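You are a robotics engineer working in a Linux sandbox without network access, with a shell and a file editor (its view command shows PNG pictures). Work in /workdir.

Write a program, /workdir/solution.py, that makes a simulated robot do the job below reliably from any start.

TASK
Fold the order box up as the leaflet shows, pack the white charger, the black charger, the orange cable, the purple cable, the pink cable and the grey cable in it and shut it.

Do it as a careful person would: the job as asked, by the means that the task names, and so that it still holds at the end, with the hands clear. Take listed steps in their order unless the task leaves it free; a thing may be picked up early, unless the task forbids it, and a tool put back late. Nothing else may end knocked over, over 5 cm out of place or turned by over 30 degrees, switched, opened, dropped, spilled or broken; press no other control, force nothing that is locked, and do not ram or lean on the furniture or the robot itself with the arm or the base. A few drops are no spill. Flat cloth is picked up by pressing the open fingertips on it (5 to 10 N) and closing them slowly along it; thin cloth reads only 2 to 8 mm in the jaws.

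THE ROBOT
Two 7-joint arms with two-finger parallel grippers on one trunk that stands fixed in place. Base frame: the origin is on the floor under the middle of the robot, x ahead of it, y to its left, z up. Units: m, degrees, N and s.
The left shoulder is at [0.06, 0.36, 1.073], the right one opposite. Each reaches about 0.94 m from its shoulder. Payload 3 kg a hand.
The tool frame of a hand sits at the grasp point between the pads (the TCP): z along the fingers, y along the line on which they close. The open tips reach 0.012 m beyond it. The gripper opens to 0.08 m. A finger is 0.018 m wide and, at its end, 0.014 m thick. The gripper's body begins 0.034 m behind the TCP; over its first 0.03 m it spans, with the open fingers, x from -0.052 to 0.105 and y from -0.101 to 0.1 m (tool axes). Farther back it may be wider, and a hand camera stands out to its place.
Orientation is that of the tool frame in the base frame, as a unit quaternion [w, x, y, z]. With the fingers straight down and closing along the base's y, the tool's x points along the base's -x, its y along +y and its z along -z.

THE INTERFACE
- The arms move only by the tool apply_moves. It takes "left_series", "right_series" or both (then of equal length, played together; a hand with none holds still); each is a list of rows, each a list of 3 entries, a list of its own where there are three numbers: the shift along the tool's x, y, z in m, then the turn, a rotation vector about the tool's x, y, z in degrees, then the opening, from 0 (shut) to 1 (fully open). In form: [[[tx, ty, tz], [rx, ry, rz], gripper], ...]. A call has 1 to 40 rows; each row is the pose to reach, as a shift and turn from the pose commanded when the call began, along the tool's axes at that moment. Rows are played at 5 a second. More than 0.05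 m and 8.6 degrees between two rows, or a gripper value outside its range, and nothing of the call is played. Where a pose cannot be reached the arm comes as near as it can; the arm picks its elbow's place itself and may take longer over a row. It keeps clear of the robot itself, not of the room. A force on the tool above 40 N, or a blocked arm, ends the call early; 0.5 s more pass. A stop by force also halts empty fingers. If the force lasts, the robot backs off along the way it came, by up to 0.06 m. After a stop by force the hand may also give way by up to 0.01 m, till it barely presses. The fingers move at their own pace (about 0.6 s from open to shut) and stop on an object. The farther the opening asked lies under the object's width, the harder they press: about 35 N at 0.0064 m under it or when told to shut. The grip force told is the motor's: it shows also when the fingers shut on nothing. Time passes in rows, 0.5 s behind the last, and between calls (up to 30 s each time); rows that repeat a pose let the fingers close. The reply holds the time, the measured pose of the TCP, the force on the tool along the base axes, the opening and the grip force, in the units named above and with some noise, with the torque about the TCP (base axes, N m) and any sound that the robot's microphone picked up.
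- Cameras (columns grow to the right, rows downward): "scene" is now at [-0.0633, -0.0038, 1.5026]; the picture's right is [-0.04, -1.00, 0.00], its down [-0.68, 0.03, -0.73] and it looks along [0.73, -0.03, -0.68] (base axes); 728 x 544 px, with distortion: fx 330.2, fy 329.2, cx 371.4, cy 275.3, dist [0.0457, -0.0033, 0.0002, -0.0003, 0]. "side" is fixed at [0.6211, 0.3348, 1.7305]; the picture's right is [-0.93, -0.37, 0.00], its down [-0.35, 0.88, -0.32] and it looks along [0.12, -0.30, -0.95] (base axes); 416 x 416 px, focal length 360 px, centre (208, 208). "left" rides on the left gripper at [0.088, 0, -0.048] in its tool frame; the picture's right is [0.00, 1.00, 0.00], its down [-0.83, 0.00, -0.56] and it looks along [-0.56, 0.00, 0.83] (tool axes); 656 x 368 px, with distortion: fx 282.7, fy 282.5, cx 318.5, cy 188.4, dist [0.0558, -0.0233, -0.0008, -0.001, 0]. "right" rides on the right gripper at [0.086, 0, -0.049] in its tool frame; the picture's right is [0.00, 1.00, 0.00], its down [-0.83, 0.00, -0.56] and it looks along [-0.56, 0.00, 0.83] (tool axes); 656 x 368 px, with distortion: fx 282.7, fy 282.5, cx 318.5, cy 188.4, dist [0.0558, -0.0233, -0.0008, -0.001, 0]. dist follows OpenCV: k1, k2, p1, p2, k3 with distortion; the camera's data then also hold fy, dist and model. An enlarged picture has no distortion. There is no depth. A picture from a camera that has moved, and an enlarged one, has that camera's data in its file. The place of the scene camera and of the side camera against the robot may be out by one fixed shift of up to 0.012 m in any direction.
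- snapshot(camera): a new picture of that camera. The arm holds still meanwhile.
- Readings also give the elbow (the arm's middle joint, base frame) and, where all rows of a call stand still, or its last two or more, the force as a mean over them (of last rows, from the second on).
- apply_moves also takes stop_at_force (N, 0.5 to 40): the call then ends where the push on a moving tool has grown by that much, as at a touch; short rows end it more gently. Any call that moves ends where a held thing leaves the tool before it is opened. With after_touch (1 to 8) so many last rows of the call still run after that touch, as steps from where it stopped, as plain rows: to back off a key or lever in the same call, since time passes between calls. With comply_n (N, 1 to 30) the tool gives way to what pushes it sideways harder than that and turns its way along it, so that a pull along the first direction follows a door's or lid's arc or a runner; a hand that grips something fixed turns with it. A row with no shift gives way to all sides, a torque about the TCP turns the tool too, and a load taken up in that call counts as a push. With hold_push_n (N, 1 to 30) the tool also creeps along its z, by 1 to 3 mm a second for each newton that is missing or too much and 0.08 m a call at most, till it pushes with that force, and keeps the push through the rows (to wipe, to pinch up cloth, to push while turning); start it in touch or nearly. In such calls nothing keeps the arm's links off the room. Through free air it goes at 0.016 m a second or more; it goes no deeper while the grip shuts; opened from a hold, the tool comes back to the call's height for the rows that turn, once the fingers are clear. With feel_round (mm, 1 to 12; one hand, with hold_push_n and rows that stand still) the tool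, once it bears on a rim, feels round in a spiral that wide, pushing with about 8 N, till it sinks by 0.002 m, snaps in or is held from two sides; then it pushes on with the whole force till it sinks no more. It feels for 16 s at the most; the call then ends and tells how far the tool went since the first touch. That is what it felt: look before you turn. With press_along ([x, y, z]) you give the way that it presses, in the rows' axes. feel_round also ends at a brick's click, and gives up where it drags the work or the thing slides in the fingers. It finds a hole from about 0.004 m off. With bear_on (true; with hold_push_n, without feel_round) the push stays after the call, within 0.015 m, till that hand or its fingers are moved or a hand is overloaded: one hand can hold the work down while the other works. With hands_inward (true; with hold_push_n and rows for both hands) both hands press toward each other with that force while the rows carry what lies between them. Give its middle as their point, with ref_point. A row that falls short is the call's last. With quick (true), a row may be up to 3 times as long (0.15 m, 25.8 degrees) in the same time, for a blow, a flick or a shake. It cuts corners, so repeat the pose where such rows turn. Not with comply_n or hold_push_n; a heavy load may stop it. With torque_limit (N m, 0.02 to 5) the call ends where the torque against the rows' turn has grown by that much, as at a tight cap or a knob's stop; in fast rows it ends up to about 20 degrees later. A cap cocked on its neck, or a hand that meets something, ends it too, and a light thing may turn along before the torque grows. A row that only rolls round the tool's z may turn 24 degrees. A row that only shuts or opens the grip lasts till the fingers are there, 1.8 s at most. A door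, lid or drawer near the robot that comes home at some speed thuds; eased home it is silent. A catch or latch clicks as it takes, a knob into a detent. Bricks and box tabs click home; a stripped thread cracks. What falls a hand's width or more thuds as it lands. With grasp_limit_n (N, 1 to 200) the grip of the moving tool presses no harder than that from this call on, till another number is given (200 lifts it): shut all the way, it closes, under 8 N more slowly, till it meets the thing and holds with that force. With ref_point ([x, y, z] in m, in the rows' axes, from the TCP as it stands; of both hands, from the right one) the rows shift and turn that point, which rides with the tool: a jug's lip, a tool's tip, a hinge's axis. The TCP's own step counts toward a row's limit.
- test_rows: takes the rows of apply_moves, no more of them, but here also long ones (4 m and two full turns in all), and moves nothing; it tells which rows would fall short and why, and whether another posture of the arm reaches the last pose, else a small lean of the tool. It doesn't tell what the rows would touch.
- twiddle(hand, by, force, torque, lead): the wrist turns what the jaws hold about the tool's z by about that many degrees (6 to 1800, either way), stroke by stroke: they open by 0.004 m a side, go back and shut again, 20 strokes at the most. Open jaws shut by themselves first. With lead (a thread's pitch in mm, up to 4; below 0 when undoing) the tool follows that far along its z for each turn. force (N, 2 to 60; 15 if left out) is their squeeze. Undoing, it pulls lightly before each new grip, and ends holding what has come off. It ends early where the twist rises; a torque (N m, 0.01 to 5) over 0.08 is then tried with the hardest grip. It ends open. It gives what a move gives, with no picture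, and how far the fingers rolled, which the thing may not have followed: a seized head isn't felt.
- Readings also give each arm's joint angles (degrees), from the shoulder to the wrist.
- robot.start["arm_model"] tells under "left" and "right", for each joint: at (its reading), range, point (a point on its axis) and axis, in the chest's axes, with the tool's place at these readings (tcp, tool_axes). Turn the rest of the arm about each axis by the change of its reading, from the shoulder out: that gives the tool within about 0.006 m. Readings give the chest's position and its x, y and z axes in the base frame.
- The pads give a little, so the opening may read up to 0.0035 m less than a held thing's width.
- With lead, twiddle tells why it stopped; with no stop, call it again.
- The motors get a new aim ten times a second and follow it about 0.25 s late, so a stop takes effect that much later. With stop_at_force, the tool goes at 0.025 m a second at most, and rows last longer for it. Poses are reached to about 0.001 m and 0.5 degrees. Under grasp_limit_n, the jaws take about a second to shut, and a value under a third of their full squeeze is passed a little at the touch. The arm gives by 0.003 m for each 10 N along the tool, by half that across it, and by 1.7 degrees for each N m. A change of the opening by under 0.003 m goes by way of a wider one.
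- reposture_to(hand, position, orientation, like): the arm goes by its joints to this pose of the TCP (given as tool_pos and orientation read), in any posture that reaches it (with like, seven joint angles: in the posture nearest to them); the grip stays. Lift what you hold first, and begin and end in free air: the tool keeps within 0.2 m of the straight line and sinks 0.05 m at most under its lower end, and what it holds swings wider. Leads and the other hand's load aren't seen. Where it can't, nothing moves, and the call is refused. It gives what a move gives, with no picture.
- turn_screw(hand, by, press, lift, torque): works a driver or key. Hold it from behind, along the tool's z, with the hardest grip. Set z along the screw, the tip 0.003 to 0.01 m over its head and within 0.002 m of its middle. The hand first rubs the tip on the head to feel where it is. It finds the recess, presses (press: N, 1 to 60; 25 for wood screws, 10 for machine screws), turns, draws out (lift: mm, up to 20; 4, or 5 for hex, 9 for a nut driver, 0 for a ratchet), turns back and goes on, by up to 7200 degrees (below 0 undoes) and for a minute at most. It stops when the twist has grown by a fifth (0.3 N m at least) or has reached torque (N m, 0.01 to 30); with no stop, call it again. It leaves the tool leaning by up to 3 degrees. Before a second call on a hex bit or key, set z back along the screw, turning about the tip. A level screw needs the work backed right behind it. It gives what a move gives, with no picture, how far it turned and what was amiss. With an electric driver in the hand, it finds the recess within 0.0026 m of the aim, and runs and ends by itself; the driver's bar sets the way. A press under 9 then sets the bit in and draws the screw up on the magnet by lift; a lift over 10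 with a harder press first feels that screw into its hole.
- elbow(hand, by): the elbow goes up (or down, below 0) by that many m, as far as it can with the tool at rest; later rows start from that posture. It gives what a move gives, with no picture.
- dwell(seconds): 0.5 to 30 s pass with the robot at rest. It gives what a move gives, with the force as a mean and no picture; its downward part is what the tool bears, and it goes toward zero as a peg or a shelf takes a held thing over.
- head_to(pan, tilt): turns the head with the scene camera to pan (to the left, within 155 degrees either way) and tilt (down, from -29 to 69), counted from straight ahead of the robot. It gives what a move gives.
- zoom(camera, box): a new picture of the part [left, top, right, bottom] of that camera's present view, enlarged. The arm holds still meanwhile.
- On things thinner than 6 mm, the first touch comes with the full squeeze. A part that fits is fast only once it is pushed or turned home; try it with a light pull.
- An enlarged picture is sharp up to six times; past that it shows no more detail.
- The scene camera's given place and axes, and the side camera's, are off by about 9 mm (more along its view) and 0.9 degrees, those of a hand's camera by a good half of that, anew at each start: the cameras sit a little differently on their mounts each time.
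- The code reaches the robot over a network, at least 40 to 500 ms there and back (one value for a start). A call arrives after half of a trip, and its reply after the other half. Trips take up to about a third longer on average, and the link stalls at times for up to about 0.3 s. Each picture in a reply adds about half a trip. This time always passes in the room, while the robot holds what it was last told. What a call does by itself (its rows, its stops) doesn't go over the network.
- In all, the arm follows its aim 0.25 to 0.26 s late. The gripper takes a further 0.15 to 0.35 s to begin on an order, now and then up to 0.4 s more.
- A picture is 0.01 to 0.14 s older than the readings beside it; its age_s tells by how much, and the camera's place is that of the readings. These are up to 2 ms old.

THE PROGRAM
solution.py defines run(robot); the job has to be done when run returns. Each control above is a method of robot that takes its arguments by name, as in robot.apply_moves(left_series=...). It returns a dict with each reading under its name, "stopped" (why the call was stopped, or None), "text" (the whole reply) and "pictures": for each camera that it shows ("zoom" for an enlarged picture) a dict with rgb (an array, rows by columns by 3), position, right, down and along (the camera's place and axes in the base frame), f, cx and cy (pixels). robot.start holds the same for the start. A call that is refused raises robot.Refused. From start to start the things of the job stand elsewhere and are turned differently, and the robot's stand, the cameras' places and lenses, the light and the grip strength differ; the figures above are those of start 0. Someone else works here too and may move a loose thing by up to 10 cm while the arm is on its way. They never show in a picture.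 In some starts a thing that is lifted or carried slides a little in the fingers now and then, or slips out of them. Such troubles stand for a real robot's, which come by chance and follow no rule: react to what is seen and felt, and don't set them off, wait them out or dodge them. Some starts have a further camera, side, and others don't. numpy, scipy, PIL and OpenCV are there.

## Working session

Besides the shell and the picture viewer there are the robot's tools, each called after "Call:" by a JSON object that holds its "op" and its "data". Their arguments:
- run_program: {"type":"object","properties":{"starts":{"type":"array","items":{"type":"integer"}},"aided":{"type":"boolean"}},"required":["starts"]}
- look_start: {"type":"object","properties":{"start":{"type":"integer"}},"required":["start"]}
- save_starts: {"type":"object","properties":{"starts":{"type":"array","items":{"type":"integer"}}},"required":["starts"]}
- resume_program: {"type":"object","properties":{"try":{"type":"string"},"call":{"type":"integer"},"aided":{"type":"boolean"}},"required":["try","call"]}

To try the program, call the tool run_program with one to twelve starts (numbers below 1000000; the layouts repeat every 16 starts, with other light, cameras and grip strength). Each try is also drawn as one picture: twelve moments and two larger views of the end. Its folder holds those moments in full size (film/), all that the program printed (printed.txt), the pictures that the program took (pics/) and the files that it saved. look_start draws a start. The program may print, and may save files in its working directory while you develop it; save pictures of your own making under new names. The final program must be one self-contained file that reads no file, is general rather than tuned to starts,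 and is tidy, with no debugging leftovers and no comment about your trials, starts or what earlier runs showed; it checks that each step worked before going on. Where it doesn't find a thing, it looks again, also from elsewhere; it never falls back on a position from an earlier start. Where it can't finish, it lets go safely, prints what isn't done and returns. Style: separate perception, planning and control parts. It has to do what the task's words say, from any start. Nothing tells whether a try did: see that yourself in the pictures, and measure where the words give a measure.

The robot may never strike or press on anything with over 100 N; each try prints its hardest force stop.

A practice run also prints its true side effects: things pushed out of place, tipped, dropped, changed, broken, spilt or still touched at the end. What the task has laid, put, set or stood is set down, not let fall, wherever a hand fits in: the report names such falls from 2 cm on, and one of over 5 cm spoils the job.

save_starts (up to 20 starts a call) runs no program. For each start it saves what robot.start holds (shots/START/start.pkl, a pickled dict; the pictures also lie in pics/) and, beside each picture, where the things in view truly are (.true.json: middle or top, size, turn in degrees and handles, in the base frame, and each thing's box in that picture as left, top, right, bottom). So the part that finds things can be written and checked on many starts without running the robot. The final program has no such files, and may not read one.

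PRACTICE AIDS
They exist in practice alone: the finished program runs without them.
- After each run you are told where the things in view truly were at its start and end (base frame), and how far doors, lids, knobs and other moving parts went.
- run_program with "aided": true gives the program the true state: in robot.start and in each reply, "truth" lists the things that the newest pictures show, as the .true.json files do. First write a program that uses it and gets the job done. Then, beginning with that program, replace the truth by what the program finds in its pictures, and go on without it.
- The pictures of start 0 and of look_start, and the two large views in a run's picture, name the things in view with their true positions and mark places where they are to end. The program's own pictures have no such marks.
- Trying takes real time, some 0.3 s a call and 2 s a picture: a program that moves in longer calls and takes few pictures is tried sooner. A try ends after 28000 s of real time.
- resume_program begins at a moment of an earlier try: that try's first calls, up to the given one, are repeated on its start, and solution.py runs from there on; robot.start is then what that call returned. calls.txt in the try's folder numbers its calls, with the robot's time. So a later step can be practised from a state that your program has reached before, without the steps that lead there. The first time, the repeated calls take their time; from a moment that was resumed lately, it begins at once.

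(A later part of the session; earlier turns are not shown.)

```bash
cd /workdir && cat src/b3_items.py src/b4_eyes.py src/c1_goods.py
```

```text
# ======================================================================================
# Perception: the goods and the table
# ======================================================================================

# Lightness, redness and blueness against the table, for the sides and for the top.
LOOKS = {"white charger": [(-0.3, 0.0, 0.0), (0.35, 0.0, 0.05)],
         "black charger": [(-1.0, 0.0, 0.0), (-0.9, 0.0, 0.05)],
         "orange cable": [(-0.85, 0.85, -1.0), (-0.45, 0.85, -1.0)],
         "purple cable": [(-0.9, 0.55, 0.95), (-0.55, 0.6, 1.0)],
         "pink cable": [(-0.55, 0.75, 0.4), (-0.15, 0.75, 0.4)],
         "grey cable": [(-0.9, 0.0, 0.05), (-0.65, 0.0, 0.05)],
         "band": [(-0.3, 0.05, -0.1), (0.4, 0.0, 0.0)]}
BLUR, SURROUND, PATCH = 1.2, 8.0, 56.0


def tones(colour):
    red, green, blue = cv2.split(np.log(np.clip(colour, 0, 1.5) + 0.06))
    return cv2.merge([(red + green + blue) / 3, 1.8 * (red - green), 1.8 * (blue - green)])


def details(image, cell):
    """Leaves out both the grain and the soft shadows."""
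    return (cv2.GaussianBlur(image, (0, 0), BLUR / cell)
            - cv2.GaussianBlur(image, (0, 0), SURROUND / cell))


def paint(item, slant, cell, ground):
    """The item in a plan view in which each mm of height shifts a point by `slant`.

    Gives its details and a weight for each cell; the plugs, which glint, count little.
    """
    half = cell * (PATCH // cell + 0.25)
    patch = Plan((-half, half + cell / 4), (-half, half + cell / 4), cell / 2)
    item, kind = item._replace(xy=np.zeros(2)), item.kind
    parts = [(item.name, kind.body, kind.height - 2)]
    if kind is CABLE:
        parts.append(("band", BAND, kind.height))
    image = np.zeros(patch.xy.shape[:2] + (3,), np.float32)
    for z in range(0, 24, 2):
        for name, outline, top in parts:
            if z <= top:
                spots = item.place(outline) + slant * (z - kind.height / 2) - patch.corner
                tone = (LOOKS[name][z == top] - ground.tone) * ground.weight
                if name == "black charger" and z < top:
                    tone[1:] = 0    # its sides mirror the hue of the ground
                cv2.fillConvexPoly(image, np.round(spots / patch.cell * 8).astype(np.int32),
                                   tone.tolist(), shift=3)
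    body, lift = item.place(kind.body), slant * kind.height / 2
    weight = patch.mask([np.r_[body + lift, body - lift]])
    weight = cv2.dilate(weight, disc(6 / patch.cell)).astype(np.float32)
    if kind is CABLE:
        weight -= 0.9 * patch.mask([item.place(oval(15, 14, 4, (21 * s, 0))) + 0.6 * lift
                                    for s in SIGNS])
    image, weight = (cv2.resize(a, None, fx=0.5, fy=0.5, interpolation=cv2.INTER_AREA)
                     for a in (image, weight))
    return details(image, cell), weight


def match_item(view, name, height, plan, yaws):
    """For each cell the best yaw of the item, and how alike it looks there (1 at most)."""
    level = height + GOODS[name].height / 2
    pixels = view.project(plan.points(level))
    zoom = np.linalg.norm(pixels[1:, 1:] - pixels[:-1, :-1], axis=-1).mean()
    colour = cv2.GaussianBlur(view.colour, (0, 0), float(np.clip(0.3 * zoom, 0.3, 2.0)))
    seen = details(tones(view.read(colour, pixels)) * view.ground.weight, plan.cell)
    energy = np.sum(seen ** 2, axis=2)
    slant = view.slant(plan.xy.mean((0, 1)), level)
    scores = []
    for yaw in yaws:
        pattern, weight = paint(Item(name, None, yaw), slant, plan.cell, view.ground)
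        common = sum(cv2.filter2D(a, -1, b * weight)
                     for a, b in zip(cv2.split(seen), cv2.split(pattern)))
        scores.append(2 * common / (cv2.filter2D(energy, -1, weight)
                                    + np.sum(pattern ** 2 * weight[..., None])))
    return (np.asarray(yaws, float)[np.argmax(scores, axis=0)],
            np.where(view.shows(pixels, 12), np.max(scores, axis=0), -1.0))


def peak(scores):
    return np.unravel_index(np.argmax(scores), scores.shape)


def prong_contrast(view, item, height):
    """How clearly two thin lines, light or dark, show where the prongs should be."""
    level = height + item.kind.height / 2
    patch = Plan((22, 37), (-18, 18.1), 0.5)
    pixels = view.project(np.dstack([item.place(patch.xy), patch.points(level)[..., 2]]))
    light = tones(view.read(view.colour, pixels))[..., 0]
    lines = abs(cv2.GaussianBlur(light, (0, 0), 3.0, sigmaY=1.2)
                - cv2.GaussianBlur(light, (0, 0), 3.0, sigmaY=4.0))
    lift = view.slant(item.xy, level) @ turn(Z, item.yaw)[:2, :2] * item.kind.height / 2
    body = item.kind.body * 1.18
    clear = ((1.0 - patch.mask([np.r_[body, body + lift]]))
             * (1 - 0.75 * patch.mask([np.r_[body, body - lift]])))
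    strips = [clear * patch.mask([prong]) for prong in item.kind.prongs]
    return sum(np.sum(lines * strip) / (strip.sum() + 25) for strip in strips)


def refine_item(view, item, height):
    """The item's exact place near the given one, and its likeness."""
    plan = Plan(item.xy[0] + [-64, 64], item.xy[1] + [-64, 64], 1.0)
    near = np.linalg.norm(plan.xy - item.xy, axis=-1) < 8
    options = []
    for quarter in (0, 90) if item.kind.prongs else (0,):
        yaws, scores = match_item(view, item.name, height, plan,
                                  item.yaw + quarter + np.arange(-14, 15, 2))
        at = peak(np.where(near, scores, -1.0))
        for half in (0, 180):
            option = Item(item.name, plan.xy[at], wrap(yaws[at] + half))
            prongs = prong_contrast(view, option, height) if item.kind.prongs else 0.0
            options.append((scores[at] + prongs, option, float(scores[at])))
    return max(options, key=lambda option: option[0])[1:]


def bare_card(view, item, height):
    """Tells whether card shows where the middle of the item's top should be."""
    top = item.place(Plan((-8, 9), (-10, 11), 2.0).xy.reshape(-1, 2))
    pixels = view.project(raised(top, height + item.kind.height))
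    return view.read(view.card, pixels[None]).mean() > 0.6


def find_items(view, names, height, x_range, y_range, known=()):
    """The named items that show within the ranges, beside the known ones, with their likeness."""
    plan = Plan(np.add(x_range, (-60, 60)), np.add(y_range, (-60, 60)), 2.0)
    free = np.zeros(plan.xy.shape[:2], bool)
    free[30:-30, 30:-30] = True
    free &= cv2.dilate(plan.mask([item.outline() for item in known]), disc(3)) == 0
    maps = {name: match_item(view, name, height, plan, range(0, 180, 15)) for name in names}
    found = {}
    while maps:
        name = max(maps, key=lambda n: np.max(maps[n][1], where=free, initial=-1.0))
        yaws, scores = maps.pop(name)
        at = peak(np.where(free, scores, -1.0))
        item, score = refine_item(view, Item(name, plan.xy[at], yaws[at]), height)
        if score > view.ground.alike and free[at] and not bare_card(view, item, height):
            found[name] = item, score
            free &= cv2.dilate(plan.mask([item.outline()]), disc(5)) == 0
    return found


def table_edge(view, height):
    """How far ahead the table begins, judged where no card lies near its edge."""
    plan = Plan((420, 680), (-520, 400), 2.0)
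    pixels = view.project(plan.points(height))[:, ::-1]
    light = tones(view.read(cv2.GaussianBlur(view.colour, (0, 0), 0.8), pixels))[..., 0]
    rows = np.argsort(view.read(view.card, pixels)[:, :30].mean(1) - light[:, :40].min(1))[:80]
    dark = light[rows] < np.median(light[rows, :40]) - 0.3
    return plan.xy[0, -1, 0] - plan.cell * np.median(np.argmax(dark, axis=1))


class Table:
    """What else is on the table, and where its near edge runs."""

    def __init__(self, views, box, items):
        self.frame = Frame(0, 0, box.frame.origin[2])
        self.plan = plan = Plan((440, 1100), (-620, 520), 3.0)
        height = self.frame.origin[2]
        other = np.zeros(plan.xy.shape[:2], bool)
        for view in views:
            seen = tones(plan.of(view, cv2.GaussianBlur(view.colour, (0, 0), 0.8), height, 1.0))
            shown = view.shows(view.project(plan.points(height)), 8)
            known = [shadow(view, outline, height) for outline in face_outlines(view, box)]
            known += [np.r_[outline, shadow(view, raised(outline, height + 24), height)]
                      for outline in map(Item.outline, items)]
            shown &= cv2.dilate(plan.mask(known), disc(5)) == 0
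            light = seen[..., 0]
            odd = ((light < -0.75) | (np.linalg.norm(seen[..., 1:], axis=2) > 0.3)
                   | (abs(light - cv2.GaussianBlur(light, (0, 0), 1.6)) > 0.075))
            other |= shown & odd
        self.edge = table_edge(views[0], height)
        _, labels, stats, _ = cv2.connectedComponentsWithStats(other.astype(np.uint8))
        other &= (stats[labels, cv2.CC_STAT_AREA] > 25) & (plan.xy[..., 0] > self.edge + 45)
        self.other = cv2.morphologyEx(other.astype(np.uint8), cv2.MORPH_CLOSE, disc(15))
        self.room = plan.cell * (cv2.distanceTransform(1 - self.other, cv2.DIST_L2, 5)
                                 - cv2.distanceTransform(self.other, cv2.DIST_L2, 5))

    def clearance(self, points):
        """How far the points are from the other things on the table."""
        cells = np.round((np.asarray(points)[..., :2] - self.plan.corner) / self.plan.cell)
        cells = np.clip(cells, 0, np.array(self.room.shape[::-1]) - 1).astype(int)
        return self.room[cells[..., 1], cells[..., 0]]


class Eyes:
    """Takes the pictures, and knows how the cameras sit and how high the table is."""

    def __init__(self, call):
        self.call = call
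        self.mounts = {camera: np.zeros(6) for camera in (*HANDS, "scene")}
        self.casts = {camera: [] for camera in self.mounts}
        self.height = 750.0    # a usual table, till it is measured
        self.wide = self.table_side = None

    def look_round(self):
        """Aims the head, and notes where the table's side shows: it has the colour of card."""
        self.call("head_to", pan=0, tilt=45)
        self.mounts["scene"] = np.zeros(6)
        self.wide = self.snap("scene")
        edge = table_edge(self.wide, self.height)
        self.table_side = [(edge + 16, 100, self.height), (edge, 100, self.height - 42)]

    def snap(self, camera):
        return self._view(camera, self.call("snapshot", camera=camera)["pictures"][camera])

    def zoom(self, points):
        """An enlarged picture of the scene camera that shows all of the points."""
        self.wide.mount_at(self.mounts["scene"])
        pixels, size = self.wide.project(points), np.array(self.wide.rgb.shape[1::-1])
        half = size * min(np.max(np.ptp(pixels, axis=0) / size) / 2 + 0.01, 0.5)
        middle = np.clip((pixels.min(0) + pixels.max(0)) / 2, half, size - half)
        reply = self.call("zoom", camera="scene", box=np.r_[middle - half, middle + half].tolist())
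        return self._view("scene", reply["pictures"]["zoom"])

    def zoom_table(self, x_range, y_range):
        return self.zoom([(x, y, self.height) for x in x_range for y in y_range])

    def zoom_box(self, box, options=()):
        return self.zoom(np.concatenate([outline for folds in ({}, *options) for outline
                                         in face_outlines(self.wide, box.folded(folds))]))

    def adopt(self, views):
        self.mounts.update({view.camera: view.mount for view in views})

    def balance(self, view):
        view.balance(np.median(self.casts[view.camera], axis=0) * view.grey(self.height)[1])

    def _view(self, camera, picture):
        view = View(camera, picture, np.zeros(6))
        if camera == "scene" and self.table_side:
            view.blind = view.project(self.table_side)[:, 1]
        view.mount_at(self.mounts[camera])
        if len(self.casts[camera]) < 5:
            grey = view.grey(self.height)
            self.casts[camera].append(grey / grey[1])
        self.balance(view)
        return view


# ======================================================================================
# Planning: reach, routes and grasps
# ======================================================================================

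SHOULDERS = {"left": np.array([60.0, 360.0, 1073.0]), "right": np.array([60.0, -360.0, 1073.0])}
SIDE = {"left": 1, "right": -1}
CARRY = 32.0          # how high the goods are carried over the table
OVER_WALL = 62.0      # and over the walls of the box
GRASP_Z = 5.0         # how high the finger tips are at a grasp
STORE_Y = -225.0      # to the right of this the goods are out of the way of the folding

Grasp = namedtuple("Grasp", "hand pose item width")


def bearing(hand, xy):
    return heading(np.asarray(xy)[:2] - SHOULDERS[hand][:2])


def twist(hand, pose):
    """How far the wrist is turned from the middle of its range, for a hand that points down."""
    return wrap(heading(-pose.R[:, 0]) - bearing(hand, pose.p) + 45 * SIDE[hand])


def shoulder_reversed(joints):
    """With the upper arm turned half round, the shoulder soon meets its end stops."""
    return abs(joints[2]) > 85


def elbow_up(joints):
    """The usual posture of an arm whose hand points down, with the wrist turned as it is."""
    return 10, 25, 0, 115, 0, 45, joints[6]


def reaches(hand, pose):
    along = pose.R[:, 2]
    span = pose.p - 207 * along - SHOULDERS[hand]
    aside = np.linalg.norm(span - (span @ along) * along)
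    return np.hypot(aside - 88, span @ along) < 712 and abs(twist(hand, pose)) < 152


def route(hand, start, goal, level):
    """Up to the level, across and down, turning the wrist the way that it can turn."""
    up, over = (shifted(pose, Z * max(level + TIP - pose.p[2], 0)) for pose in (start, goal))
    up = up._replace(p=np.r_[up.p[:2], max(up.p[2], min(over.p[2], up.p[2] + 60))])
    swing = (twist(hand, goal) + bearing(hand, goal.p)
             - twist(hand, start) - bearing(hand, start.p))
    halfway = between(up, over, 0.5)
    if abs(swing) > 120:
        halfway = halfway._replace(R=turn(Z, swing / 2) @ start.R)
    return [up, halfway, over, goal]


def parked(table, hand):
    return table.down(330, 620 * SIDE[hand], 300, gap=FULL_GAP)


def looking(table, hand, xy, yaw, z, ahead, radius=770.0):
    """A pose from which the hand's camera sees that place, `ahead` of the fingers."""
    shoulder = SHOULDERS[hand][:2]
    span = xy[:2] - ahead * towards(yaw) - shoulder
    span *= min(1.0, radius / np.linalg.norm(span))
    return table.down(*(shoulder + span), z, yaw, FULL_GAP)


def looking_at_item(table, grasp):
    """Sees the item at a slant, clear of the hand's shadow, and near to its grasp."""
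    xy, straight = grasp.item.xy, bearing(grasp.hand, grasp.item.xy)
    yaw = straight + np.clip(wrap(heading(-grasp.pose.R[:, 0]) - straight), -45, 45)
    if np.linalg.norm(xy - SHOULDERS[grasp.hand][:2]) > 800:
        yaw = straight
    return looking(table, grasp.hand, xy, yaw, 150, 75, radius=790.0)


def distances(points, outline):
    """How far the points lie outside the convex hull of the outline, at the least."""
    hull = cv2.convexHull(np.asarray(outline, np.float32))[:, 0].astype(float)
    edges = np.roll(hull, -1, axis=0) - hull
    normals = np.c_[edges[:, 1], -edges[:, 0]] / np.linalg.norm(edges, axis=1, keepdims=True)
    return np.max(points[:, :2] @ normals.T - np.sum(hull * normals, 1), axis=1)


def apart(a, b):
    return min(distances(a, b).min(), distances(b, a).min())


def hand_points(pose):
    """Points on the fingers, the body and the camera of a hand."""
    fingers = [(x, s * (pose.gap / 2 + out * (FINGER_THICK + back / 8)), back)
               for x in (-FINGER_HALF, 0, FINGER_HALF) for s in SIGNS for out in (0, 1)
               for back in (0, 10, 20)]
    roots = [(x, s * (pose.gap / 2 + 28), back)
             for x in (-10, 10) for s in SIGNS for back in (25, 40)]
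    body = [(x, y, back) for x in (-31, 31) for y in range(-100, 101, 25) for back in (47, 110)]
    camera = [(x, y, 57) for x in (70, 105) for y in (-25, 25)]
    points = np.array(fingers + roots + body + camera)
    return pose.p + (points * [1, 1, -1] + Z * TIP) @ pose.R.T


def leeway(pose, table, things):
    """How much room the hand has. `things` are outlines, each with its height."""
    points = table.frame.from_base(hand_points(pose))
    room = min(np.min(table.clearance(points) + 0.25 * points[:, 2]) - 4, 2 * points[:, 2].min())
    for outline, height in things:
        if height > GRASP_Z:
            room = min(room, np.maximum(distances(points, outline), points[:, 2] - height).min())
    return room


def as_things(items):
    return [(item.outline(), item.kind.height) for item in items]


def grasp_options(item, table, upright):
    """Ways to grasp the item, each with its cost. Upright ones will do for packing.

    To reach farther the hand may lean, and the closing jaws may turn and pull the item.
    """
    kind = item.kind
    turns = (product(["right"], (0, 180), [0]) if upright
             else product(HANDS, (0, 90, 180, 270), (0, -22, 22)))
    for hand, quarter, skew in turns:
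        yaw, lengthwise = item.yaw + quarter + skew, quarter % 180 > 0
        off = yaw - bearing(hand, item.xy)
        ahead, aside = np.sign(cos(off)), -np.sign(sin(off))
        cost = 70 * (hand == "left") + 0.8 * abs(skew) + 0.03 * abs(wrap(off))
        middle, width = item.xy, kind.width
        leans = [(0, 0, CARD), *product(range(0, 41, 5), (0, 6, 12), [0])]
        slides = (0, -4, 4, -9, 9)
        jaws = [(width + 22, 0), (width + 10, 0), (width + 34, 5), (width + 46, 14)]
        if upright:
            leans, slides, jaws = leans[:2], [0], jaws[:2]
        elif lengthwise and skew:
            continue
        elif lengthwise:
            middle = item.place([PRONGS / 2 * bool(kind.prongs), 0])
            width = kind.length + PRONGS * bool(kind.prongs)
            cost, slides, jaws = cost + (70 if kind.prongs else 25), [0], [(FULL_GAP, 0)]
        for (lean, roll, rise), slide, (gap, pull) in product(leans, slides, jaws):
            z = (GRASP_Z + rise + (gap / 2 + FINGER_THICK) * sin(roll)
                 + FINGER_HALF * sin(lean) / 2)
            if z + width / 2 * sin(roll) < kind.height - 6:
                shift = -aside * pull * towards(yaw + 90)
                spot = (*(middle + shift + slide * towards(yaw)), yaw)
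                extra = lean + 3 * (roll + rise) + abs(slide) + pull + 4 * (gap < width + 11)
                yield (cost + extra, hand,
                       partial(leaning, table, spot, z, gap, roll * aside, -lean * ahead),
                       Item(item.name, item.xy + shift, item.yaw + skew), width)


def leaning(table, spot, z, gap, roll, lean):
    return table.frame.moved(*spot).down(0, 0, z, 0, gap, roll, lean)


def plan_grasp(item, table, things, upright=False):
    """The best grasp of the item, or None."""
    best, chosen = np.inf, None
    for cost, hand, make_pose, held, width in sorted(grasp_options(item, table, upright),
                                                    key=lambda option: option[0]):
        if cost >= best:
            break
        pose = make_pose()
        room = leeway(pose, table, things) if reaches(hand, pose) else -1
        if room > 0 and cost + 6 * max(5 - room, 0) < best:
            best, chosen = cost + 6 * max(5 - room, 0), Grasp(hand, pose, held, width)
    return chosen


def carried(grasp, goal):
    """The pose of the hand that has brought the grasped item to the goal."""
    R = turn(Z, goal.yaw - grasp.item.yaw)
    return Pose(np.r_[goal.xy, 0] + R @ (grasp.pose.p - np.r_[grasp.item.xy, 0]),
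                R @ grasp.pose.R, min(grasp.width + 14, FULL_GAP))


def plan_spot(grasp, table, things):
    """A free place for the grasped item from which it can be packed, or None."""
    item, options = grasp.item, []
    for x, y, more in product(np.arange(table.edge + 50, 800, 14), np.arange(-500, 0, 12),
                              (0, -25, 25, -50, 50)):
        xy = np.array([x, y], float)
        goal = Item(item.name, xy, item.yaw + more + bearing(grasp.hand, xy)
                    - bearing(grasp.hand, item.xy))
        outside = y + 20 + 20 * abs(sin(goal.yaw)) > STORE_Y - 8
        options.append((np.linalg.norm(xy - item.xy) + 0.3 * abs(more) + 1000 * outside, goal))
    for _, goal in sorted(options, key=lambda option: option[0]):
        outline, pose = goal.outline(), carried(grasp, goal)
        if (outline[:, 0].min() > table.edge + 25 and table.clearance(outline).min() > 20
                and reaches(grasp.hand, pose)
                and np.linalg.norm(goal.xy - SHOULDERS["right"][:2]) < 770
                and all(apart(outline, other) > 24 for other, _ in things)
                and leeway(pose, table, things) > 4 and plan_grasp(goal, table, things, True)):
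            return goal
    return None


def footprint(box):
    """The box as outlines with heights."""
    placed = box.placements()
    corners = [raised(PANELS[name].outline, CARD) @ placed[name][0].T + placed[name][1]
               for name in PANELS]
    square = 2.0 * np.array(list(product(SIGNS, SIGNS)))
    return [((c[:, None, :2] + square).reshape(-1, 2), c[:, 2].max() - box.frame.origin[2])
            for c in corners]


def on_card(box, item):
    return any(distances(item.xy[None], outline)[0] < 10
               for outline, height in footprint(box) if height < 2 * CARD)


def swept(box, goal):
    """What the box passes over on its way to the goal."""
    steps = [footprint(box._replace(frame=box.frame.blend(goal, share)))
             for share in np.linspace(0, 1, 5)]
    return [(np.concatenate([outline for outline, _ in panel]), panel[0][1])
            for panel in zip(*steps)]


def carry_route(hand, start, goal, box):
    """To above the goal: low over the table, and higher only over the walls of the box."""
    halfway = route(hand, start, goal, 0)[1]
    count = int(max(np.linalg.norm(halfway.p - start.p) / 20,
                    np.linalg.norm(turn_vector(start.R.T @ halfway.R)) / 7.5)) + 2
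    poses = [between(a, b, share) for a, b in ((start, halfway), (halfway, goal))
             for share in np.linspace(0, 1, count)[:-1]] + [goal, goal]
    points = np.array([pose.p for pose in poses])
    walls = [outline for outline, height in footprint(box) if height > 20]
    away = distances(points, np.concatenate(walls)) if walls else np.inf
    points[:, 2] = goal.p[2] + np.interp(away, (50, 100), (OVER_WALL, CARRY))
    return [pose._replace(p=point, gap=0) for pose, point in zip(poses, points)]


def in_the_way(item, taken):
    outline = item.outline()
    return outline[:, 1].max() > STORE_Y or min(apart(outline, other) for other, _ in taken) < 8


ROWS = (-32, 42)      # the goods lie in two rows of three
ROW_HALF = 78.0       # beyond this the lid's wings come down
SPREAD_GAP = 58.0

# `wedge` is where the fingers must first go down to push the neighbours apart, or None.
Slot = namedtuple("Slot", "x y wedge")


def plan_slot(frame, kind, packed):
    """Where the next item goes: a row is filled from both ends, and then in the middle."""
    rows = [[], []]
    for item in packed:
        x, y, _ = frame.from_base([*item.xy, 0])
        rows[int(y > np.mean(ROWS))].append((x, y, item.kind.width / 2))
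    row, y = min(zip(rows, ROWS), key=lambda pair: len(pair[0]))
    if len(row) < 2:
        end = 51 - kind.width / 2
        return Slot(-end if row and row[0][0] > 0 else end, y, None)
    (x0, y0, half0), (x1, y1, half1) = min(row), max(row)
    middle = float(np.clip((x0 + half0 + x1 - half1) / 2, -25, 25))
    if min(middle - x0 - half0, x1 - half1 - middle) > kind.width / 2 + FINGER_THICK + 6:
        return Slot(middle, y, None)
    play = ROW_HALF - SPREAD_GAP / 2 - FINGER_THICK
    x = float(np.clip(middle, 2 * half0 - play, play - 2 * half1))
    return Slot(x, y, (middle, (y0 + y1) / 2))


def in_slot(frame, slot, grasp):
    """Where the grasped item is to lie in the box, and the hand's pose for that."""
    yaw = frame.yaw - 90 + grasp.item.yaw - heading(-grasp.pose.R[:, 0])
    y = slot.y - PRONGS / 2 * sin(yaw - frame.yaw) * bool(grasp.item.kind.prongs)
    return (Item(grasp.item.name, frame.to_base([slot.x, y, 0])[:2], yaw),
            frame.down(slot.x, y, GRASP_Z + CARD, -90, grasp.width + 5))


def spreading(frame, slot):
    """Shut fingers go down between two items, and push them apart as they open."""
    x, y = slot.wedge
    gaps = [0, *range(12, 53, 8)] + [SPREAD_GAP] * 4 + [SPREAD_GAP - 8] * 2
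    return [frame.down(np.interp(gap, (0, 44), (x, slot.x)), y, z, -90, gap)
            for z, gap in [(45, 0), *product([9], gaps)]]


def looking_into(frame):
    return frame.down(0, 10, 165, -90, FULL_GAP)
```

```bash
cd /workdir && cat src/c2_folds.py src/d_control.py
```

```text
# ======================================================================================
# Planning: the folds. Each function gives way points for a box in that frame.
# Card keeps about half of the angle that it was bent to, so most folds go beyond their aim.
# ======================================================================================

ON_TABLE = -0.7     # a finger tip that is to lift the edge of flat card
OVER_TABLE = 0.6    # one that is to push it along


def together(poses):
    """Turns a list of poses for both hands into a path for each hand."""
    return {hand: [pair[hand] for pair in poses] for hand in HANDS}


def folding_place(table):
    return table.frame.moved(table.edge + 95, 45, 18)


def packing_place(table):
    """Here the lid reaches over the table's edge, so that it can be pinched."""
    return table.frame.moved(table.edge + 106, 45, 70)


def at_ends(frame, z, out=0.0):
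    """Shut fingers that clamp the flat blank between the flap's end and an ear's end."""
    ends = {"left": (-50, 341.2), "right": (-112, -143.1)}
    return {hand: frame.down(ends[hand][0], ends[hand][1] + side * out, z, -90 * side,
                             about_x=6 * side, edge=(0, -side * FINGER_HALF))
            for hand, side in SIDE.items()}


def pressing(frame, hand, z):
    """Open finger tips on the flat lid (left hand) or front (right hand)."""
    side = SIDE[hand]
    return frame.down(0.3 * min(z - CARD, 0), {"left": 190, "right": -165}[hand], z, -90 * side,
                      70, about_x=-10 * side, edge=(0, FINGER_HALF * side))


def at_side(frame, hand, x, z, lean, y=25.0):
    """An open hand on its own side of the box, leaning towards the middle."""
    side = SIDE[hand]
    return frame.down(side * x, side * y, z, -90 - 90 * side, FULL_GAP, about_y=-side * lean,
                      edge=(-side * FINGER_HALF, 0))


def on_base(frame, hand, z):
    return at_side(frame, hand, 42, z + 2 * FINGER_HALF * sin(12), -12, y=45)


def raise_side(frame, hand, angle):
    """Pushes against the side's edge while lifting it, then bends it over to its stop."""
    def arc(a):
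        return (HALF_X + 40 * cos(a) + 1.5 * sin(a), min(1.5 + 40 * sin(a) - 1.5 * cos(a), 37),
                np.interp(a, (90, 130), (-10, -30)))

    low = ON_TABLE if hand == "left" else -4    # the near side reaches over the table's edge
    lift = [(150, z, 4) for z in (12, 6, 2)]
    lift += [(x, low, 4) for x in (150, 148, 142, 138, 134.5, 134.5, 134.5)]
    lift += [(HALF_X + WALL * cos(a) - 7, low + 47 * sin(a), min(4, 9 - 0.4 * a))
             for a in (4, 9, 15, 22, 30, 40)]
    if angle > 20:
        lift = [(150, 12, 0), (150, 12, 0), (133, 16, 0), (122, 27, -5)]
    angles = [*range(58, 158, 11), 157, 157, 146, 135, 146, 157, 157, 157, *range(146, 58, -11)]
    return [at_side(frame, hand, *point) for point in
            [(150, 70, 0), *lift, *map(arc, angles), (125, 45, -10), (125, 70, -10)]]


def fold_ear(frame, sx, sy):
    """Sweeps the ear inward, then pinches it against its side."""
    yaw = -90 * sy

    def sweep(angle, z=16, out=0):
        along = np.array([-sx * sin(angle), sy * cos(angle)])
        normal = np.array([sx * cos(angle), sy * sin(angle)])
        x, y = (sx * 93, sy * EAR_Y) + 10.4 * along + (FINGER_HALF + 1.5 + out) * normal
        return frame.down(x, y, z, yaw + sx * sy * (angle - 90), 46, about_y=-out / 4 * (sx > 0))

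    def jaws(inner, outer, y, z=16):
        return frame.down(sx * (inner + outer) / 2, sy * (EAR_Y + y), z, yaw, outer - inner)

    return ([sweep(15, 70, 32), sweep(15, 16, 32), sweep(20, 16, 6)]
            + [sweep(a) for a in np.linspace(28, 90, 9)]
            + [sweep(90), jaws(60, 100, -8)] + [jaws(68, 95, -26)] * 3 + [jaws(83, 93, -36)] * 7
            + [jaws(66, 96, -26)] * 2 + [jaws(56, 102, -10), jaws(56, 106, 22)]
            + [jaws(56, 106, 22), jaws(56, 106, 22, 70)])


def bridge(frame):
    """The shut left hand comes down on the base.

    On the way its body drags the back ears inward, and they pull both sides upright.
    """
    return [frame.down(x, y, z, -90, about_x=-6) for x, y, z in
            [(0, 74, 70), (0, 74, 25), (-0.5, 76, 7), (-1, 69, 3), (-1, 62, 0), (-1, 55, -2),
             (-1.5, 53, -4), (-2, 55, -7)]]


def behind_front(frame, y, z, lean=0.0, gap=0.0):
    return frame.down(0, y, z, gap=gap, about_x=lean, edge=(0, gap / 2 + FINGER_THICK))


def crease_rim(frame):
    """Pushes against the front's edge while lifting it, so that it kinks at the rim."""
    arc = [(3, 101.5, -3), (6, 101.5, 0), (9, 101.5, 5), (12, 101.3, 12), (15, 101, 20),
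           (18, 100.5, 25), (22, 99.5, 30), (26, 98, 32), (30, 95, 33), (35, 90, 35),
           (40, 86, 35), (45, 82, 35), (50, 82, 35), (55, 82, 35), (60, 82, 35), (60, 82, 35)]
    return ([behind_front(frame, y, ON_TABLE, -5) for y in (-193, -190.5, -188, -188, -188)]
            + [behind_front(frame, -HALF_Y - radius * cos(a), radius * sin(a) + ON_TABLE, lean)
               for a, radius, lean in arc])


def astride_front(frame, inside, outside, z, lean=0.0):
    gap = (inside - outside) / cos(lean)
    return frame.down(0, inside, z, gap=gap, about_x=lean, edge=(0, gap / 2))


def roll_front(frame):
    """Raises the front against the ears and rolls its inner wall over them."""
    def under(wall, rim, lean, gap):
        y, z = WALL * towards(wall) + 35 * towards(wall + rim) + 1.5 * towards(wall + rim - 90)
        return behind_front(frame, -HALF_Y - y, 1.5 + z, lean, gap)

    return ([behind_front(frame, -180, 12, 0, 30), behind_front(frame, -165, 24, 5, 30),
             under(0, 75, 12, 30), under(0, 75, 12, 30)]
            + [under(a, 75 - a / 18, 15, 30 + a / 6) for a in [*range(5, 91, 5), 90]]
            + [astride_front(frame, *at) for at in
               [(-52, -94, 62, 15), (-48, -90, 53, 15), (-51, -89, 39, 15), (-61, -89, 27, 10),
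                (-71, -89, 23, 5)] for _ in range(3)])


def holding_side(frame, opened, z=22.0):
    return frame.down(-HALF_X - 9 * opened, -20, z, 90, 64 * opened)


def holding_front(frame, opened, z=22.0):
    return frame.down(-40, -83, z, gap=30 * opened, about_y=-15)


def along_lid(angle):
    return np.array([0, cos(angle), sin(angle)])


def on_lid(back, lid, along, off=0.0):
    """A point of the lid's middle line, `off` before its inner face."""
    return ((0, HALF_Y, CARD / 2) + WALL * along_lid(back) + along * along_lid(back + lid)
            + off * along_lid(back + lid + 90))


def at_flap(frame, back, lid, flap, gap, out=0.0):
    onward = along_lid(back + lid + flap)
    along = -X * cos(35) - onward * sin(35)
    return frame.aimed(on_lid(back, lid, LID_LENGTH) + 21 * onward + 58 * X - along * out,
                       along, onward, gap)


def crease_back_and_flap(frame, back, flap):
    """With the flap pinched: raises the back wall, lets it sink halfway and bends the flap."""
    folds = [(a, a / 30, max(flap + back - a, 0)) for a in np.arange(90, back, -5)[::-1]]
    folds += [(92, 4, 0)] * 6
    folds += [(a, 3, 0) for a in range(85, 49, -5)] + [(50, 3, a) for a in range(7, 120, 7)]
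    folds += [(50, 3, 119)] * 3 + [(48, 1, a) for a in range(112, 60, -7)]
    return [at_flap(frame, *fold, 0) for fold in folds]


def at_wing(box, hand, angle, gap, out=0.0):
    back, lid = box.angle("back"), box.angle("lid")
    outward = SIDE[hand] * X * cos(angle) + along_lid(back + lid + 90) * sin(angle)
    tips = on_lid(back, lid, 118) + SIDE[hand] * LID_HALF * X + outward * (22 + out)
    return box.frame.aimed(tips, -outward, along_lid(back + lid), gap)


def crease_wing(box, hand, angle):
    """With the wing pinched: bends it over and brings it back to where it will rest."""
    angles = [*np.arange(105, angle, -7)[::-1], 105, 105, *range(98, 55, -7)]
    return [at_wing(box, hand, a, 0) for a in angles]


def leave_wing(box, hand):
    points = [(56, 24)] * 4 + [(56, 24, 50), (30, 24, 60), (0, 24, 60)]
    return [at_wing(box, hand, *point) for point in points]


def clamping(frame, points):
    """Level hands against both wings; a point is back, lid, x, the box's slide and `off`."""
    along = {"left": (-1, -0.2, -0.12), "right": (1, 0, -0.08)}
    return {hand: [frame.aimed(on_lid(back, lid, 118, off) + (side * x + 1, slide, 0), along[hand],
                               along_lid(back + lid - 80), 0)
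                   for back, lid, x, slide, off in points] for hand, side in SIDE.items()}


def swing_lid(box):
    """Carries the clamped lid up and over, till its wings are inside the walls."""
    back, lid = box.angle("back"), box.angle("lid")
    points = [(back + (90 - back) * share, lid + (10 - lid) * share, 84, -10 * share, 22)
              for share in np.linspace(0, 1, 13)]
    points += [(90, a, 84, max(-10 - 0.7 * (a - 10), -40), 22) for a in range(11, 69, 3)]
    return clamping(box.frame, points)


def on_top(frame, slope, y=0.0, z=0.0):
    """The left hand with one finger behind the box and one on the lid."""
    z += WALL + CARD + 71 * sin(slope) / cos(slope) - FULL_GAP * sin(25)
    return frame.down(0, 88 + y, z, -180, FULL_GAP, about_x=-25, edge=(0, FULL_GAP / 2))


def against_flap(frame, slope, angle, off=0.0):
    """The level right hand with a corner of its shut fingers on the outside of the flap.

    The lid rises by `slope` towards the front, and the flap falls by `angle`.
    """
    fold = on_lid(90, 90 - slope, LID_LENGTH)
    radius = min(33.0, fold[2] - 59)
    corner = fold + radius * along_lid(180 + angle) + (CARD / 2 + off) * along_lid(90 + angle)
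    return frame.aimed(corner + (-56, -FINGER_THICK, FINGER_HALF), (1, 0.15, -0.12), Z, 0)


# ======================================================================================
# Control
# ======================================================================================

class Stopped(Failed):
    """A move ended before its last row."""


class OutOfReach(Stopped):
    """An arm came only near to its pose."""


class Slipped(Stopped):
    """What was carried has left the fingers."""


class Arms:
    """Plays absolute way points on the robot and keeps track of what it was told."""

    ROWS_A_CALL = 40

    def __init__(self, robot):
        self.robot = robot
        self.reply = robot.start
        self.told = {hand: self.pose(hand) for hand in HANDS}
        self.clicks = 0

    def pose(self, hand):
        w, x, y, z = self.reply[hand + "_orientation"]
        return Pose(np.array(self.reply[hand + "_tool_pos"]) * 1000,
                    Rotation.from_quat([x, y, z, w]).as_matrix(), self.gap(hand))

    def gap(self, hand):
        return float(np.clip(self.reply[hand + "_finger_gap"] * 1000, 0, FULL_GAP))

    def force(self, hand):
        return np.array(self.reply.get(hand + "_mean force", self.reply[hand + "_force"]))

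    def joints(self, hand):
        return np.array(self.reply[hand + "_joint angles"])

    def call(self, control, **arguments):
        try:
            reply = getattr(self.robot, control)(**arguments)
        except self.robot.Refused as refusal:
            raise Stopped(str(refusal)) from refusal
        if "left_tool_pos" in reply:
            self.reply = reply
        self.clicks += sum(line.count("click") for line in reply["text"].split("\n")
                           if line.startswith("heard"))
        return reply

    def reposture(self, hand, pose, like):
        x, y, z, w = Rotation.from_matrix(pose.R).as_quat()
        reply = self.call("reposture_to", hand=hand, position=(pose.p / 1000).tolist(),
                          orientation=[float(v) for v in (w, x, y, z)],
                          like=[float(v) for v in like])
        if reply["stopped"]:
            self._adopt_measured(HANDS)
            raise Stopped(reply["stopped"])
        self.told[hand] = pose._replace(gap=self.told[hand].gap)

    def lower_elbow(self, hand, level):
        by = level / 1000 - self.reply[hand + "_elbow"][2]
        if by < -0.01:
            self.call("elbow", hand=hand, by=float(by))

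    def move(self, step=40.0, swing=8.0, settle=0, carrying=False, **arguments):
        """Moves through the way points given as `left` and `right`.

        A row is at most `step` mm and `swing` degrees long, and `settle` rows stand
        still at the end. The robot also stops where card springs out from between the
        fingers, and at a jolt that does not last; the move then goes on.
        """
        paths = {hand: list(arguments.pop(hand)) for hand in HANDS if hand in arguments}
        if not paths:
            return
        rows = self._rows(paths, step, swing)
        rows += [rows[-1]] * settle
        aims = dict(self.told)
        patience = 9
        while rows:
            part = rows[:self.ROWS_A_CALL]
            series = {hand + "_series": [self._relative(hand, row[hand]) for row in part]
                      for hand in part[0]}
            reply = self.call("apply_moves", **series, **arguments)
            self.told.update(part[-1])
            if reply["stopped"]:
                self._adopt_measured(HANDS)
                why = reply["stopped"]
                sprung = "left the tool" in why
                jolted = ("passed its limit" in why and "back" not in why
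                          and max(np.linalg.norm(self.force(hand)) for hand in paths) < 15)
                patience -= 1 if sprung else 4
                if sprung and carrying:
                    raise Slipped(why)
                if not (sprung or jolted) or patience < 0:
                    raise Stopped(why)
                rest = rows[min(int(re.search(r"\d+", why + " 1").group()), len(rows)) - 1:]
                rows = self._rows({hand: [row.get(hand, aims[hand]) for row in rest]
                                   for hand in HANDS}, 1.5 * step, 8.4)
            elif "out of reach" in reply["text"]:
                self._adopt_measured(part[0])
                raise OutOfReach("a pose is out of reach")
            else:
                rows = rows[len(part):]

    def retreat(self, **arguments):
        """A move away from the work, which goes on where the arm falls short of a row."""
        for _ in range(12):
            with suppress(OutOfReach):
                self.move(**arguments)
                return
            arguments["step"] = 40.0

    def grip(self, settle=3, **arguments):
        """Sets the opening of the hands given as `left` and `right`."""
        for hand in HANDS:
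            if hand in arguments:
                arguments[hand] = [self.told[hand]._replace(gap=arguments[hand])]
        self.move(settle=settle, **arguments)

    def _rows(self, paths, step, swing):
        step = min(step, 48.0)
        count = max(len(path) for path in paths.values())
        now = {hand: self.told[hand] for hand in paths}
        rows = []
        for i in range(count):
            goal = {hand: path[min(i, len(path) - 1)] for hand, path in paths.items()}
            pieces = int(np.ceil(max(
                max(np.linalg.norm(goal[hand].p - now[hand].p) / step,
                    np.linalg.norm(turn_vector(now[hand].R.T @ goal[hand].R)) / swing, 0.5)
                for hand in paths)))
            rows += [{hand: between(now[hand], goal[hand], (k + 1) / pieces) for hand in paths}
                     for k in range(pieces)]
            now = goal
        return rows

    def _relative(self, hand, pose):
        told = self.told[hand]
        return [(told.R.T @ (pose.p - told.p) / 1000).tolist(),
                turn_vector(told.R.T @ pose.R).tolist(),
                float(np.clip(pose.gap / FULL_GAP, 0, 1))]

    def _adopt_measured(self, hands):
        for hand in hands:
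            self.told[hand] = self.pose(hand)._replace(gap=self.told[hand].gap)
```

```bash
cd /workdir && sed -n 1,380p src/e_job.py
```

```text
class Workplace:
    """What is known of the things on the table, and the moves that all steps share."""

    PARKED = (-15, -33, -27, 150, -16, 61, -30)    # joint angles
    GOODS_AREA = (540, 1000), (-560, 220)
    WORK_AREA = (470, 1080), (-560, 620)

    def __init__(self, robot):
        self.arms = Arms(robot)
        self.eyes = Eyes(self.arms.call)
        self.box = Box(Frame(700, 100, self.eyes.height), {})
        self.items = {}
        self.table = None

    @property
    def top(self):
        return Frame(0, 0, self.eyes.height)

    def aloft(self, pose):
        return shifted(pose, Z * max(self.eyes.height + 250 - pose.p[2], 0))

    def travel(self, level=90.0, **goals):
        """Moves empty hands. A shoulder that has come round on the way is turned back."""
        arms = self.arms
        arms.move(settle=1, **{hand: route(hand, arms.told[hand], goal, self.eyes.height + level)
                               for hand, goal in goals.items()})
        for hand, goal in goals.items():
            if shoulder_reversed(arms.joints(hand)):
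                arms.retreat(**{hand: [self.aloft(goal)]})
                arms.reposture(hand, self.aloft(goal), elbow_up(arms.joints(hand)))
                arms.move(settle=1, **{hand: [goal]})

    def park(self, *hands):
        arms, goals = self.arms, {hand: parked(self.top, hand) for hand in hands}
        for hand in hands:
            pose = arms.told[hand]
            if pose.R[2, 2] > -0.6 or shoulder_reversed(arms.joints(hand)):
                back = shifted(pose, -40 * pose.R[:, 2])
                for goal in (back, self.aloft(back)):
                    arms.retreat(**{hand: [goal]})
                arms.reposture(hand, goals[hand], self.PARKED)
        arms.move(settle=1, **{
            hand: route(hand, arms.told[hand], goal, self.eyes.height + 200)
            for hand, goal in goals.items() if np.linalg.norm(arms.told[hand].p - goal.p) > 25})
        for hand in hands:
            if abs(arms.joints(hand) - self.PARKED)[:3].max() > 15:
                arms.reposture(hand, goals[hand], self.PARKED)

    def let_go(self):
        """Opens fingers that grip, and draws the hands back from the work."""
        arms = self.arms
        with suppress(OutOfReach):
            arms.grip(**{hand: min(arms.gap(hand) + 16, FULL_GAP) for hand in HANDS
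                         if arms.gap(hand) > arms.told[hand].gap + 1.5})
        arms.retreat(step=10, grasp_limit_n=200, **{
            hand: [shifted(pose, -60 * pose.R[:, 2])] for hand, pose in arms.told.items()
            if pose.p[2] < self.eyes.height + 240})

    def feel(self, hand, pose, force=8.0):
        """Moves to the pose or to the first touch. Tells how far from the pose that was."""
        try:
            self.arms.move(step=4, settle=1, carrying=True, stop_at_force=force, **{hand: [pose]})
        except Slipped:
            raise
        except Stopped:
            return float(np.linalg.norm(self.arms.pose(hand).p - pose.p))
        return 0.0

    def see_box(self, cameras=HANDS, hinges=(), options=(), reach=14.0):
        """Measures the box's place and the named hinges. `options` are ways it may be folded."""
        views = [self.eyes.zoom_box(self.box, options) if camera == "scene"
                 else self.eyes.snap(camera) for camera in cameras]
        box = choose_folds(views, self.box, options) if options else self.box
        box, share = fit_box(views, box, reach=reach)
        if hinges:
            for name in hinges:
                box = scan_fold(views, box, name)
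            box, share = fit_box(views, box, hinges, reach=10)
        if share < 0.45:
            raise Failed("the box is not where it was, or not as it should be")
        self.box = box
        return views

    def find_box(self, options=()):
        """Looks for the box all over the table."""
        view = self.eyes.zoom_table(*self.WORK_AREA)
        yaws = self.box.frame.yaw + np.arange(-72, 73, 4)
        box, share = max((fit_box([view], search_box(view, self.box.folded(folds), yaws),
                                  height=self.table is None, reach=16)
                          for folds in ({}, *options)), key=lambda fit: fit[1])
        if share < 0.3:
            raise Failed("the box is not to be seen")
        self.box = box
        return view

    def others(self, *names):
        return [item for item in self.items.values() if item.name not in names]

    def spot_goods(self, view, names, x_range, y_range):
        """Notes where the named items lie, on the table or on the card. Tells which don't show."""
        height, known = self.eyes.height, self.others(*names)
        found = find_items(view, names, height, x_range, y_range, known)
        doubtful = [name for name in names
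                    if name not in found or on_card(self.box, found[name][0])]
        known += [item for name, (item, _) in found.items() if name not in doubtful]
        more = find_items(view.on_card(), doubtful, height + CARD, x_range, y_range, known)
        found.update({name: match for name, match in more.items() if on_card(self.box, match[0])})
        self.items.update({name: item for name, (item, _) in found.items()})
        return [name for name in names if name not in found]

    def look_into_box(self, names):
        """Measures the box and what is in it. Tells which of the named items don't show there."""
        self.travel(right=looking_into(self.box.frame))
        view = self.see_box(["right", "scene"])[0].on_card()
        found = find_items(view, names, self.eyes.height + CARD, *around(self.box.frame.xy, 95),
                           self.others(*names))
        inside = {name: item for name, (item, _) in found.items() if self.box.holds(item.xy)}
        self.items.update(inside)
        return [name for name in names if name not in inside]

    def find_goods(self, names):
        """Looks for the items from afar, then in the box, then from near by all over the table."""
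        self.park(*HANDS)
        view = self.eyes.zoom_table(*self.GOODS_AREA)
        missing = self.spot_goods(view, list(names), *self.GOODS_AREA)
        if missing and self.box.angle("front") > 45:
            missing = self.look_into_box(missing)
        for xy in np.array(list(product((640, 850), (-400, -240, -80, 80))), float):
            if missing:
                yaw = bearing("right", xy)
                self.travel(right=looking(self.top, "right", xy, yaw, 260, 40, 750))
                near = self.eyes.snap("right")
                for shift in product((-80, 0, 80), (-40, 40)):
                    missing = self.spot_goods(near, missing, *around(xy + shift, 42))
        for name in missing:
            self.items.pop(name, None)
        return view

    def survey(self):
        """Finds everything, and measures the table and the cameras against the flat blank."""
        self.park(*HANDS)
        self.eyes.look_round()
        scene = self.find_box()
        first, views = self.box.frame, []
        for hand, side in SIDE.items():
            for yaw, y in ((-10, 150), (50, 60), (110, 40)):
                spot = first.to_base([0, side * y, 0])
                self.travel(**{hand: looking(self.top, hand, spot, -side * yaw, 190, 60, 750)})
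                views.append(self.eyes.snap(hand))
            if hand == "left":
                self.measure_table()
            self.park(hand)
        for view in views:
            self.eyes.balance(view)
        box, _ = fit_box(views, Box(Frame(*first.xy, self.eyes.height, first.yaw), {}), reach=40)
        for reach in (18, 10):
            box, share = fit_box(views, box, cameras=HANDS, reach=reach)
        if share < 0.75:
            raise Failed("the blank could not be measured")
        self.box = box
        error = scene.axes @ (box.frame.origin - first.origin)
        scene.mount_at(scene.mount + np.r_[error, 0, 0, 0])
        self.eyes.adopt(views + [scene])
        fit_box([scene, self.eyes.zoom_box(box)], box, cameras=("scene",), place=False, reach=10)
        self.eyes.adopt([scene])
        self.table = Table([scene, self.find_goods(GOODS)], box, self.items.values())

    def measure_table(self):
        frame = self.box.frame
        spot = looking(self.top, "left", frame.to_base([0, 40, 0]), -45, 0, 0, 740)._replace(gap=0)
        spot = shifted(spot, Z * (frame.origin[2] - self.eyes.height))
        self.travel(left=shifted(spot, 55 * Z))
        if not self.feel("left", shifted(spot, -90 * Z), force=4):
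            raise Failed("the table was not felt")
        self.arms.move(left=[shifted(self.arms.told["left"], -3 * Z)], settle=2)
        self.eyes.height = self.arms.pose("left").p[2] - TIP - CARD


class Packer:
    """Moves the chargers and the cables."""

    def __init__(self, place):
        self.place, self.arms, self.eyes = place, place.arms, place.eyes
        self.packed = set()
        self.moves = Counter()
        self.held = None

    def loose(self):
        return [name for name in GOODS if name not in self.packed]

    def grasp_for(self, name, upright=False):
        place = self.place
        if name not in place.items:
            raise Failed(f"the {name} is not to be seen")
        return plan_grasp(place.items[name], place.table,
                          as_things(place.others(name)) + footprint(place.box), upright)

    def aim(self, name, upright):
        """Looks at the item from near by, with the hand that is to take it."""
        place, looked = self.place, None
        for _ in range(4):
            grasp = self.grasp_for(name, upright)
            if grasp is None:
                return None
            hand, xy = grasp.hand, place.items[name].xy
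            if looked and looked[0] == hand and np.linalg.norm(xy - looked[1]) < 20:
                break
            place.park(*(other for other in HANDS if other != hand))
            if place.box.holds(xy) and hand == "right":
                missing = place.look_into_box([name])
            else:
                place.travel(**{hand: looking_at_item(place.top, grasp)})
                missing = place.spot_goods(self.eyes.snap(hand), [name], *around(xy, 40))
            if missing:
                raise Failed(f"the {name} is not where it was")
            looked = hand, xy
        return grasp

    def pick(self, grasp):
        arms, hand, name = self.arms, grasp.hand, grasp.item.name
        above = carry_route(hand, grasp.pose, grasp.pose, self.place.box)[0]
        ready, here = above._replace(gap=grasp.pose.gap), arms.told[hand]
        arms.move(**{hand: route(hand, here, ready._replace(p=here.p), 0)
                     + [shifted(ready, 30 * Z), ready]})
        if self.place.feel(hand, grasp.pose) > 5:
            raise Failed(f"the fingers met something above the {name}")
        self.held = grasp
        arms.grip(**{hand: 0})
        arms.move(carrying=True, step=12, **{hand: [above]})
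        if arms.gap(hand) < 12:
            raise Failed(f"the {name} is not in the fingers")

    def bring(self, hand, pose):
        """Carries what is held there and lowers it till it stands. Tells how early that was."""
        path = carry_route(hand, self.arms.told[hand], pose, self.place.box)
        self.arms.move(carrying=True, step=28, **{hand: path})
        early = self.place.feel(hand, shifted(pose._replace(gap=0), -Z), force=5)
        if self.arms.gap(hand) < 3:
            raise Slipped("the fingers are empty")
        return early

    def release(self, hand, gap):
        self.arms.grip(**{hand: min(max(gap, self.arms.gap(hand) + 5), FULL_GAP)})
        self.held = None
        here = self.arms.told[hand]
        self.arms.move(step=15, **{hand: [shifted(here, -70 * here.R[:, 2])]})

    def put_back(self):
        """Sets what is still held down where it was taken."""
        grasp = self.held
        if grasp and self.arms.gap(grasp.hand) > 3:
            self.bring(grasp.hand, grasp.pose)
            self.release(grasp.hand, grasp.pose.gap)
        self.held = None

    def put_aside(self, name, taken):
        place, grasp = self.place, self.aim(name, upright=False)
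        if grasp is None:
            raise Failed(f"the {name} cannot be grasped")
        goal = plan_spot(grasp, place.table, as_things(place.others(name)) + taken)
        if goal is not None:
            self.pick(grasp)
            pose = carried(grasp, goal)
            if self.bring(grasp.hand, pose) > 12:
                raise Failed(f"something lies where the {name} was to go")
            self.release(grasp.hand, pose.gap)
            place.items[name] = goal
        self.moves[name] += 1

    def next_stray(self, taken):
        """The nearest item that is in the way of the folding, or awkward to take later."""
        items = sorted(self.place.items.values(),
                       key=lambda item: np.linalg.norm(item.xy - SHOULDERS["right"][:2]))
        for item in items:
            if (self.moves[item.name] < 3 and self.grasp_for(item.name)
                    and (in_the_way(item, taken) or not self.grasp_for(item.name, upright=True))):
                return item.name
        return None

    def make_room(self):
        taken = swept(self.place.box, folding_place(self.place.table))
        while name := self.next_stray(taken):
            self.put_aside(name, taken)

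    def room_made(self):
        self.place.find_goods(GOODS)
        return not self.next_stray(swept(self.place.box, folding_place(self.place.table)))

    def free(self, name):
        """Brings the item, or else its nearest neighbour, to where it can be taken."""
        place = self.place
        xy = place.items[name].xy
        near = sorted((item for item in place.others(*self.packed) if self.grasp_for(item.name)),
                      key=lambda item: np.linalg.norm(item.xy - xy))
        if not near or np.linalg.norm(near[0].xy - xy) > 90:
            raise Failed(f"the {name} cannot be grasped")
        self.put_aside(near[0].name, footprint(place.box))

    def pack(self, name):
        """An item that has dropped into the box is set right, where the fingers fit round it."""
        place = self.place
        slot = plan_slot(place.box.frame, GOODS[name], place.others(*self.loose()))
        inside = name in place.items and place.box.holds(place.items[name].xy)
        if slot.wedge is not None and not inside:
            path = spreading(place.box.frame, slot)
            place.travel(level=75, right=path[0])
            if place.feel("right", path[1]) < 5:
                self.arms.move(right=path[2:])
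        for _ in range(4):
            grasp = self.aim(name, upright=True)
            if grasp or inside:
                break
            self.free(name)
        if grasp:
            self.pick(grasp)
            if self.arms.gap("right") > grasp.width + 4:
                raise Failed(f"the {name} is held askew")
            item, pose = in_slot(place.box.frame, slot, grasp)
            if self.bring("right", pose) > 12:
                raise Failed(f"there is no room for the {name}")
            self.release("right", pose.gap)
            place.items[name] = item
        elif not inside:
            raise Failed(f"the {name} cannot be grasped")
        self.packed.add(name)

    def pack_next(self):
        self.pack(self.loose()[0])

    def packed_up_to(self, name):
        """What has been packed and does not show in the box is looked for on the table."""
        place, names = self.place, list(GOODS)
        unseen = place.look_into_box(sorted(self.packed))
        if unseen:
            place.park(*HANDS)
            view = self.eyes.zoom_table(*place.GOODS_AREA)
            hidden = place.spot_goods(view, unseen, *place.GOODS_AREA)
            self.packed -= {other for other in unseen
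                            if other not in hidden and not place.box.holds(place.items[other].xy)}
        return self.packed.issuperset(names[:names.index(name) + 1])


class Folder:
    """Folds the box. Each step goes on from the folds as they were last seen."""

    SIDES = [("side", sx) for sx in SIGNS]
    WINGS = [("wing", sx) for sx in SIGNS]
    ALL_CAMERAS = (*HANDS, "scene")
    FRONTS = [{"front": 90, "rim": 80, "inner": 100, **both("side", 89)},
              {"front": 50, "rim": 40, "inner": 35, **both("side", 76)},
              {"front": 0, "rim": 30, "inner": 3, **both("side", 76)},
              {"front": 0, "rim": 0, "inner": 0, **both("side", 76)}]
    LIDS = [{"back": 90, "lid": 66, **both("wing", 87)},
            {"back": 50, "lid": 35, **both("wing", 52)},
            {"back": 28, "lid": 4, **both("wing", 52)}]

    # Postures in which the joints have room for the whole of a fold.
    AT_FLAP = (-30, 40, 20, 145, 91, 76, -100)
    AT_WING = {"left": (-45, 35, 35, 135, 60, 80, -30), "right": (-4, 31, 8, 139, 92, 85, -32)}
    AT_LID = {"left": (-50, 35, 35, 135, 48, 80, -100), "right": (0, 33, 19, 154, 126, 85, -120)}
    ON_TOP = (-15, 16, 43, 125, -36, 22, -54)

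    def __init__(self, place):
        self.place, self.arms = place, place.arms
        self.tabs_home = False
        self.front_presses = 0

    @property
    def box(self):
        return self.place.box

    @property
    def frame(self):
        return self.place.box.frame

    def expect(self, folds, frame=None):
        self.place.box = Box(frame or self.frame, self.box.folds).folded(folds)

    def holds(self, hand, layers=1):
        return abs(self.arms.gap(hand) - layers * CARD) < 1.8
```

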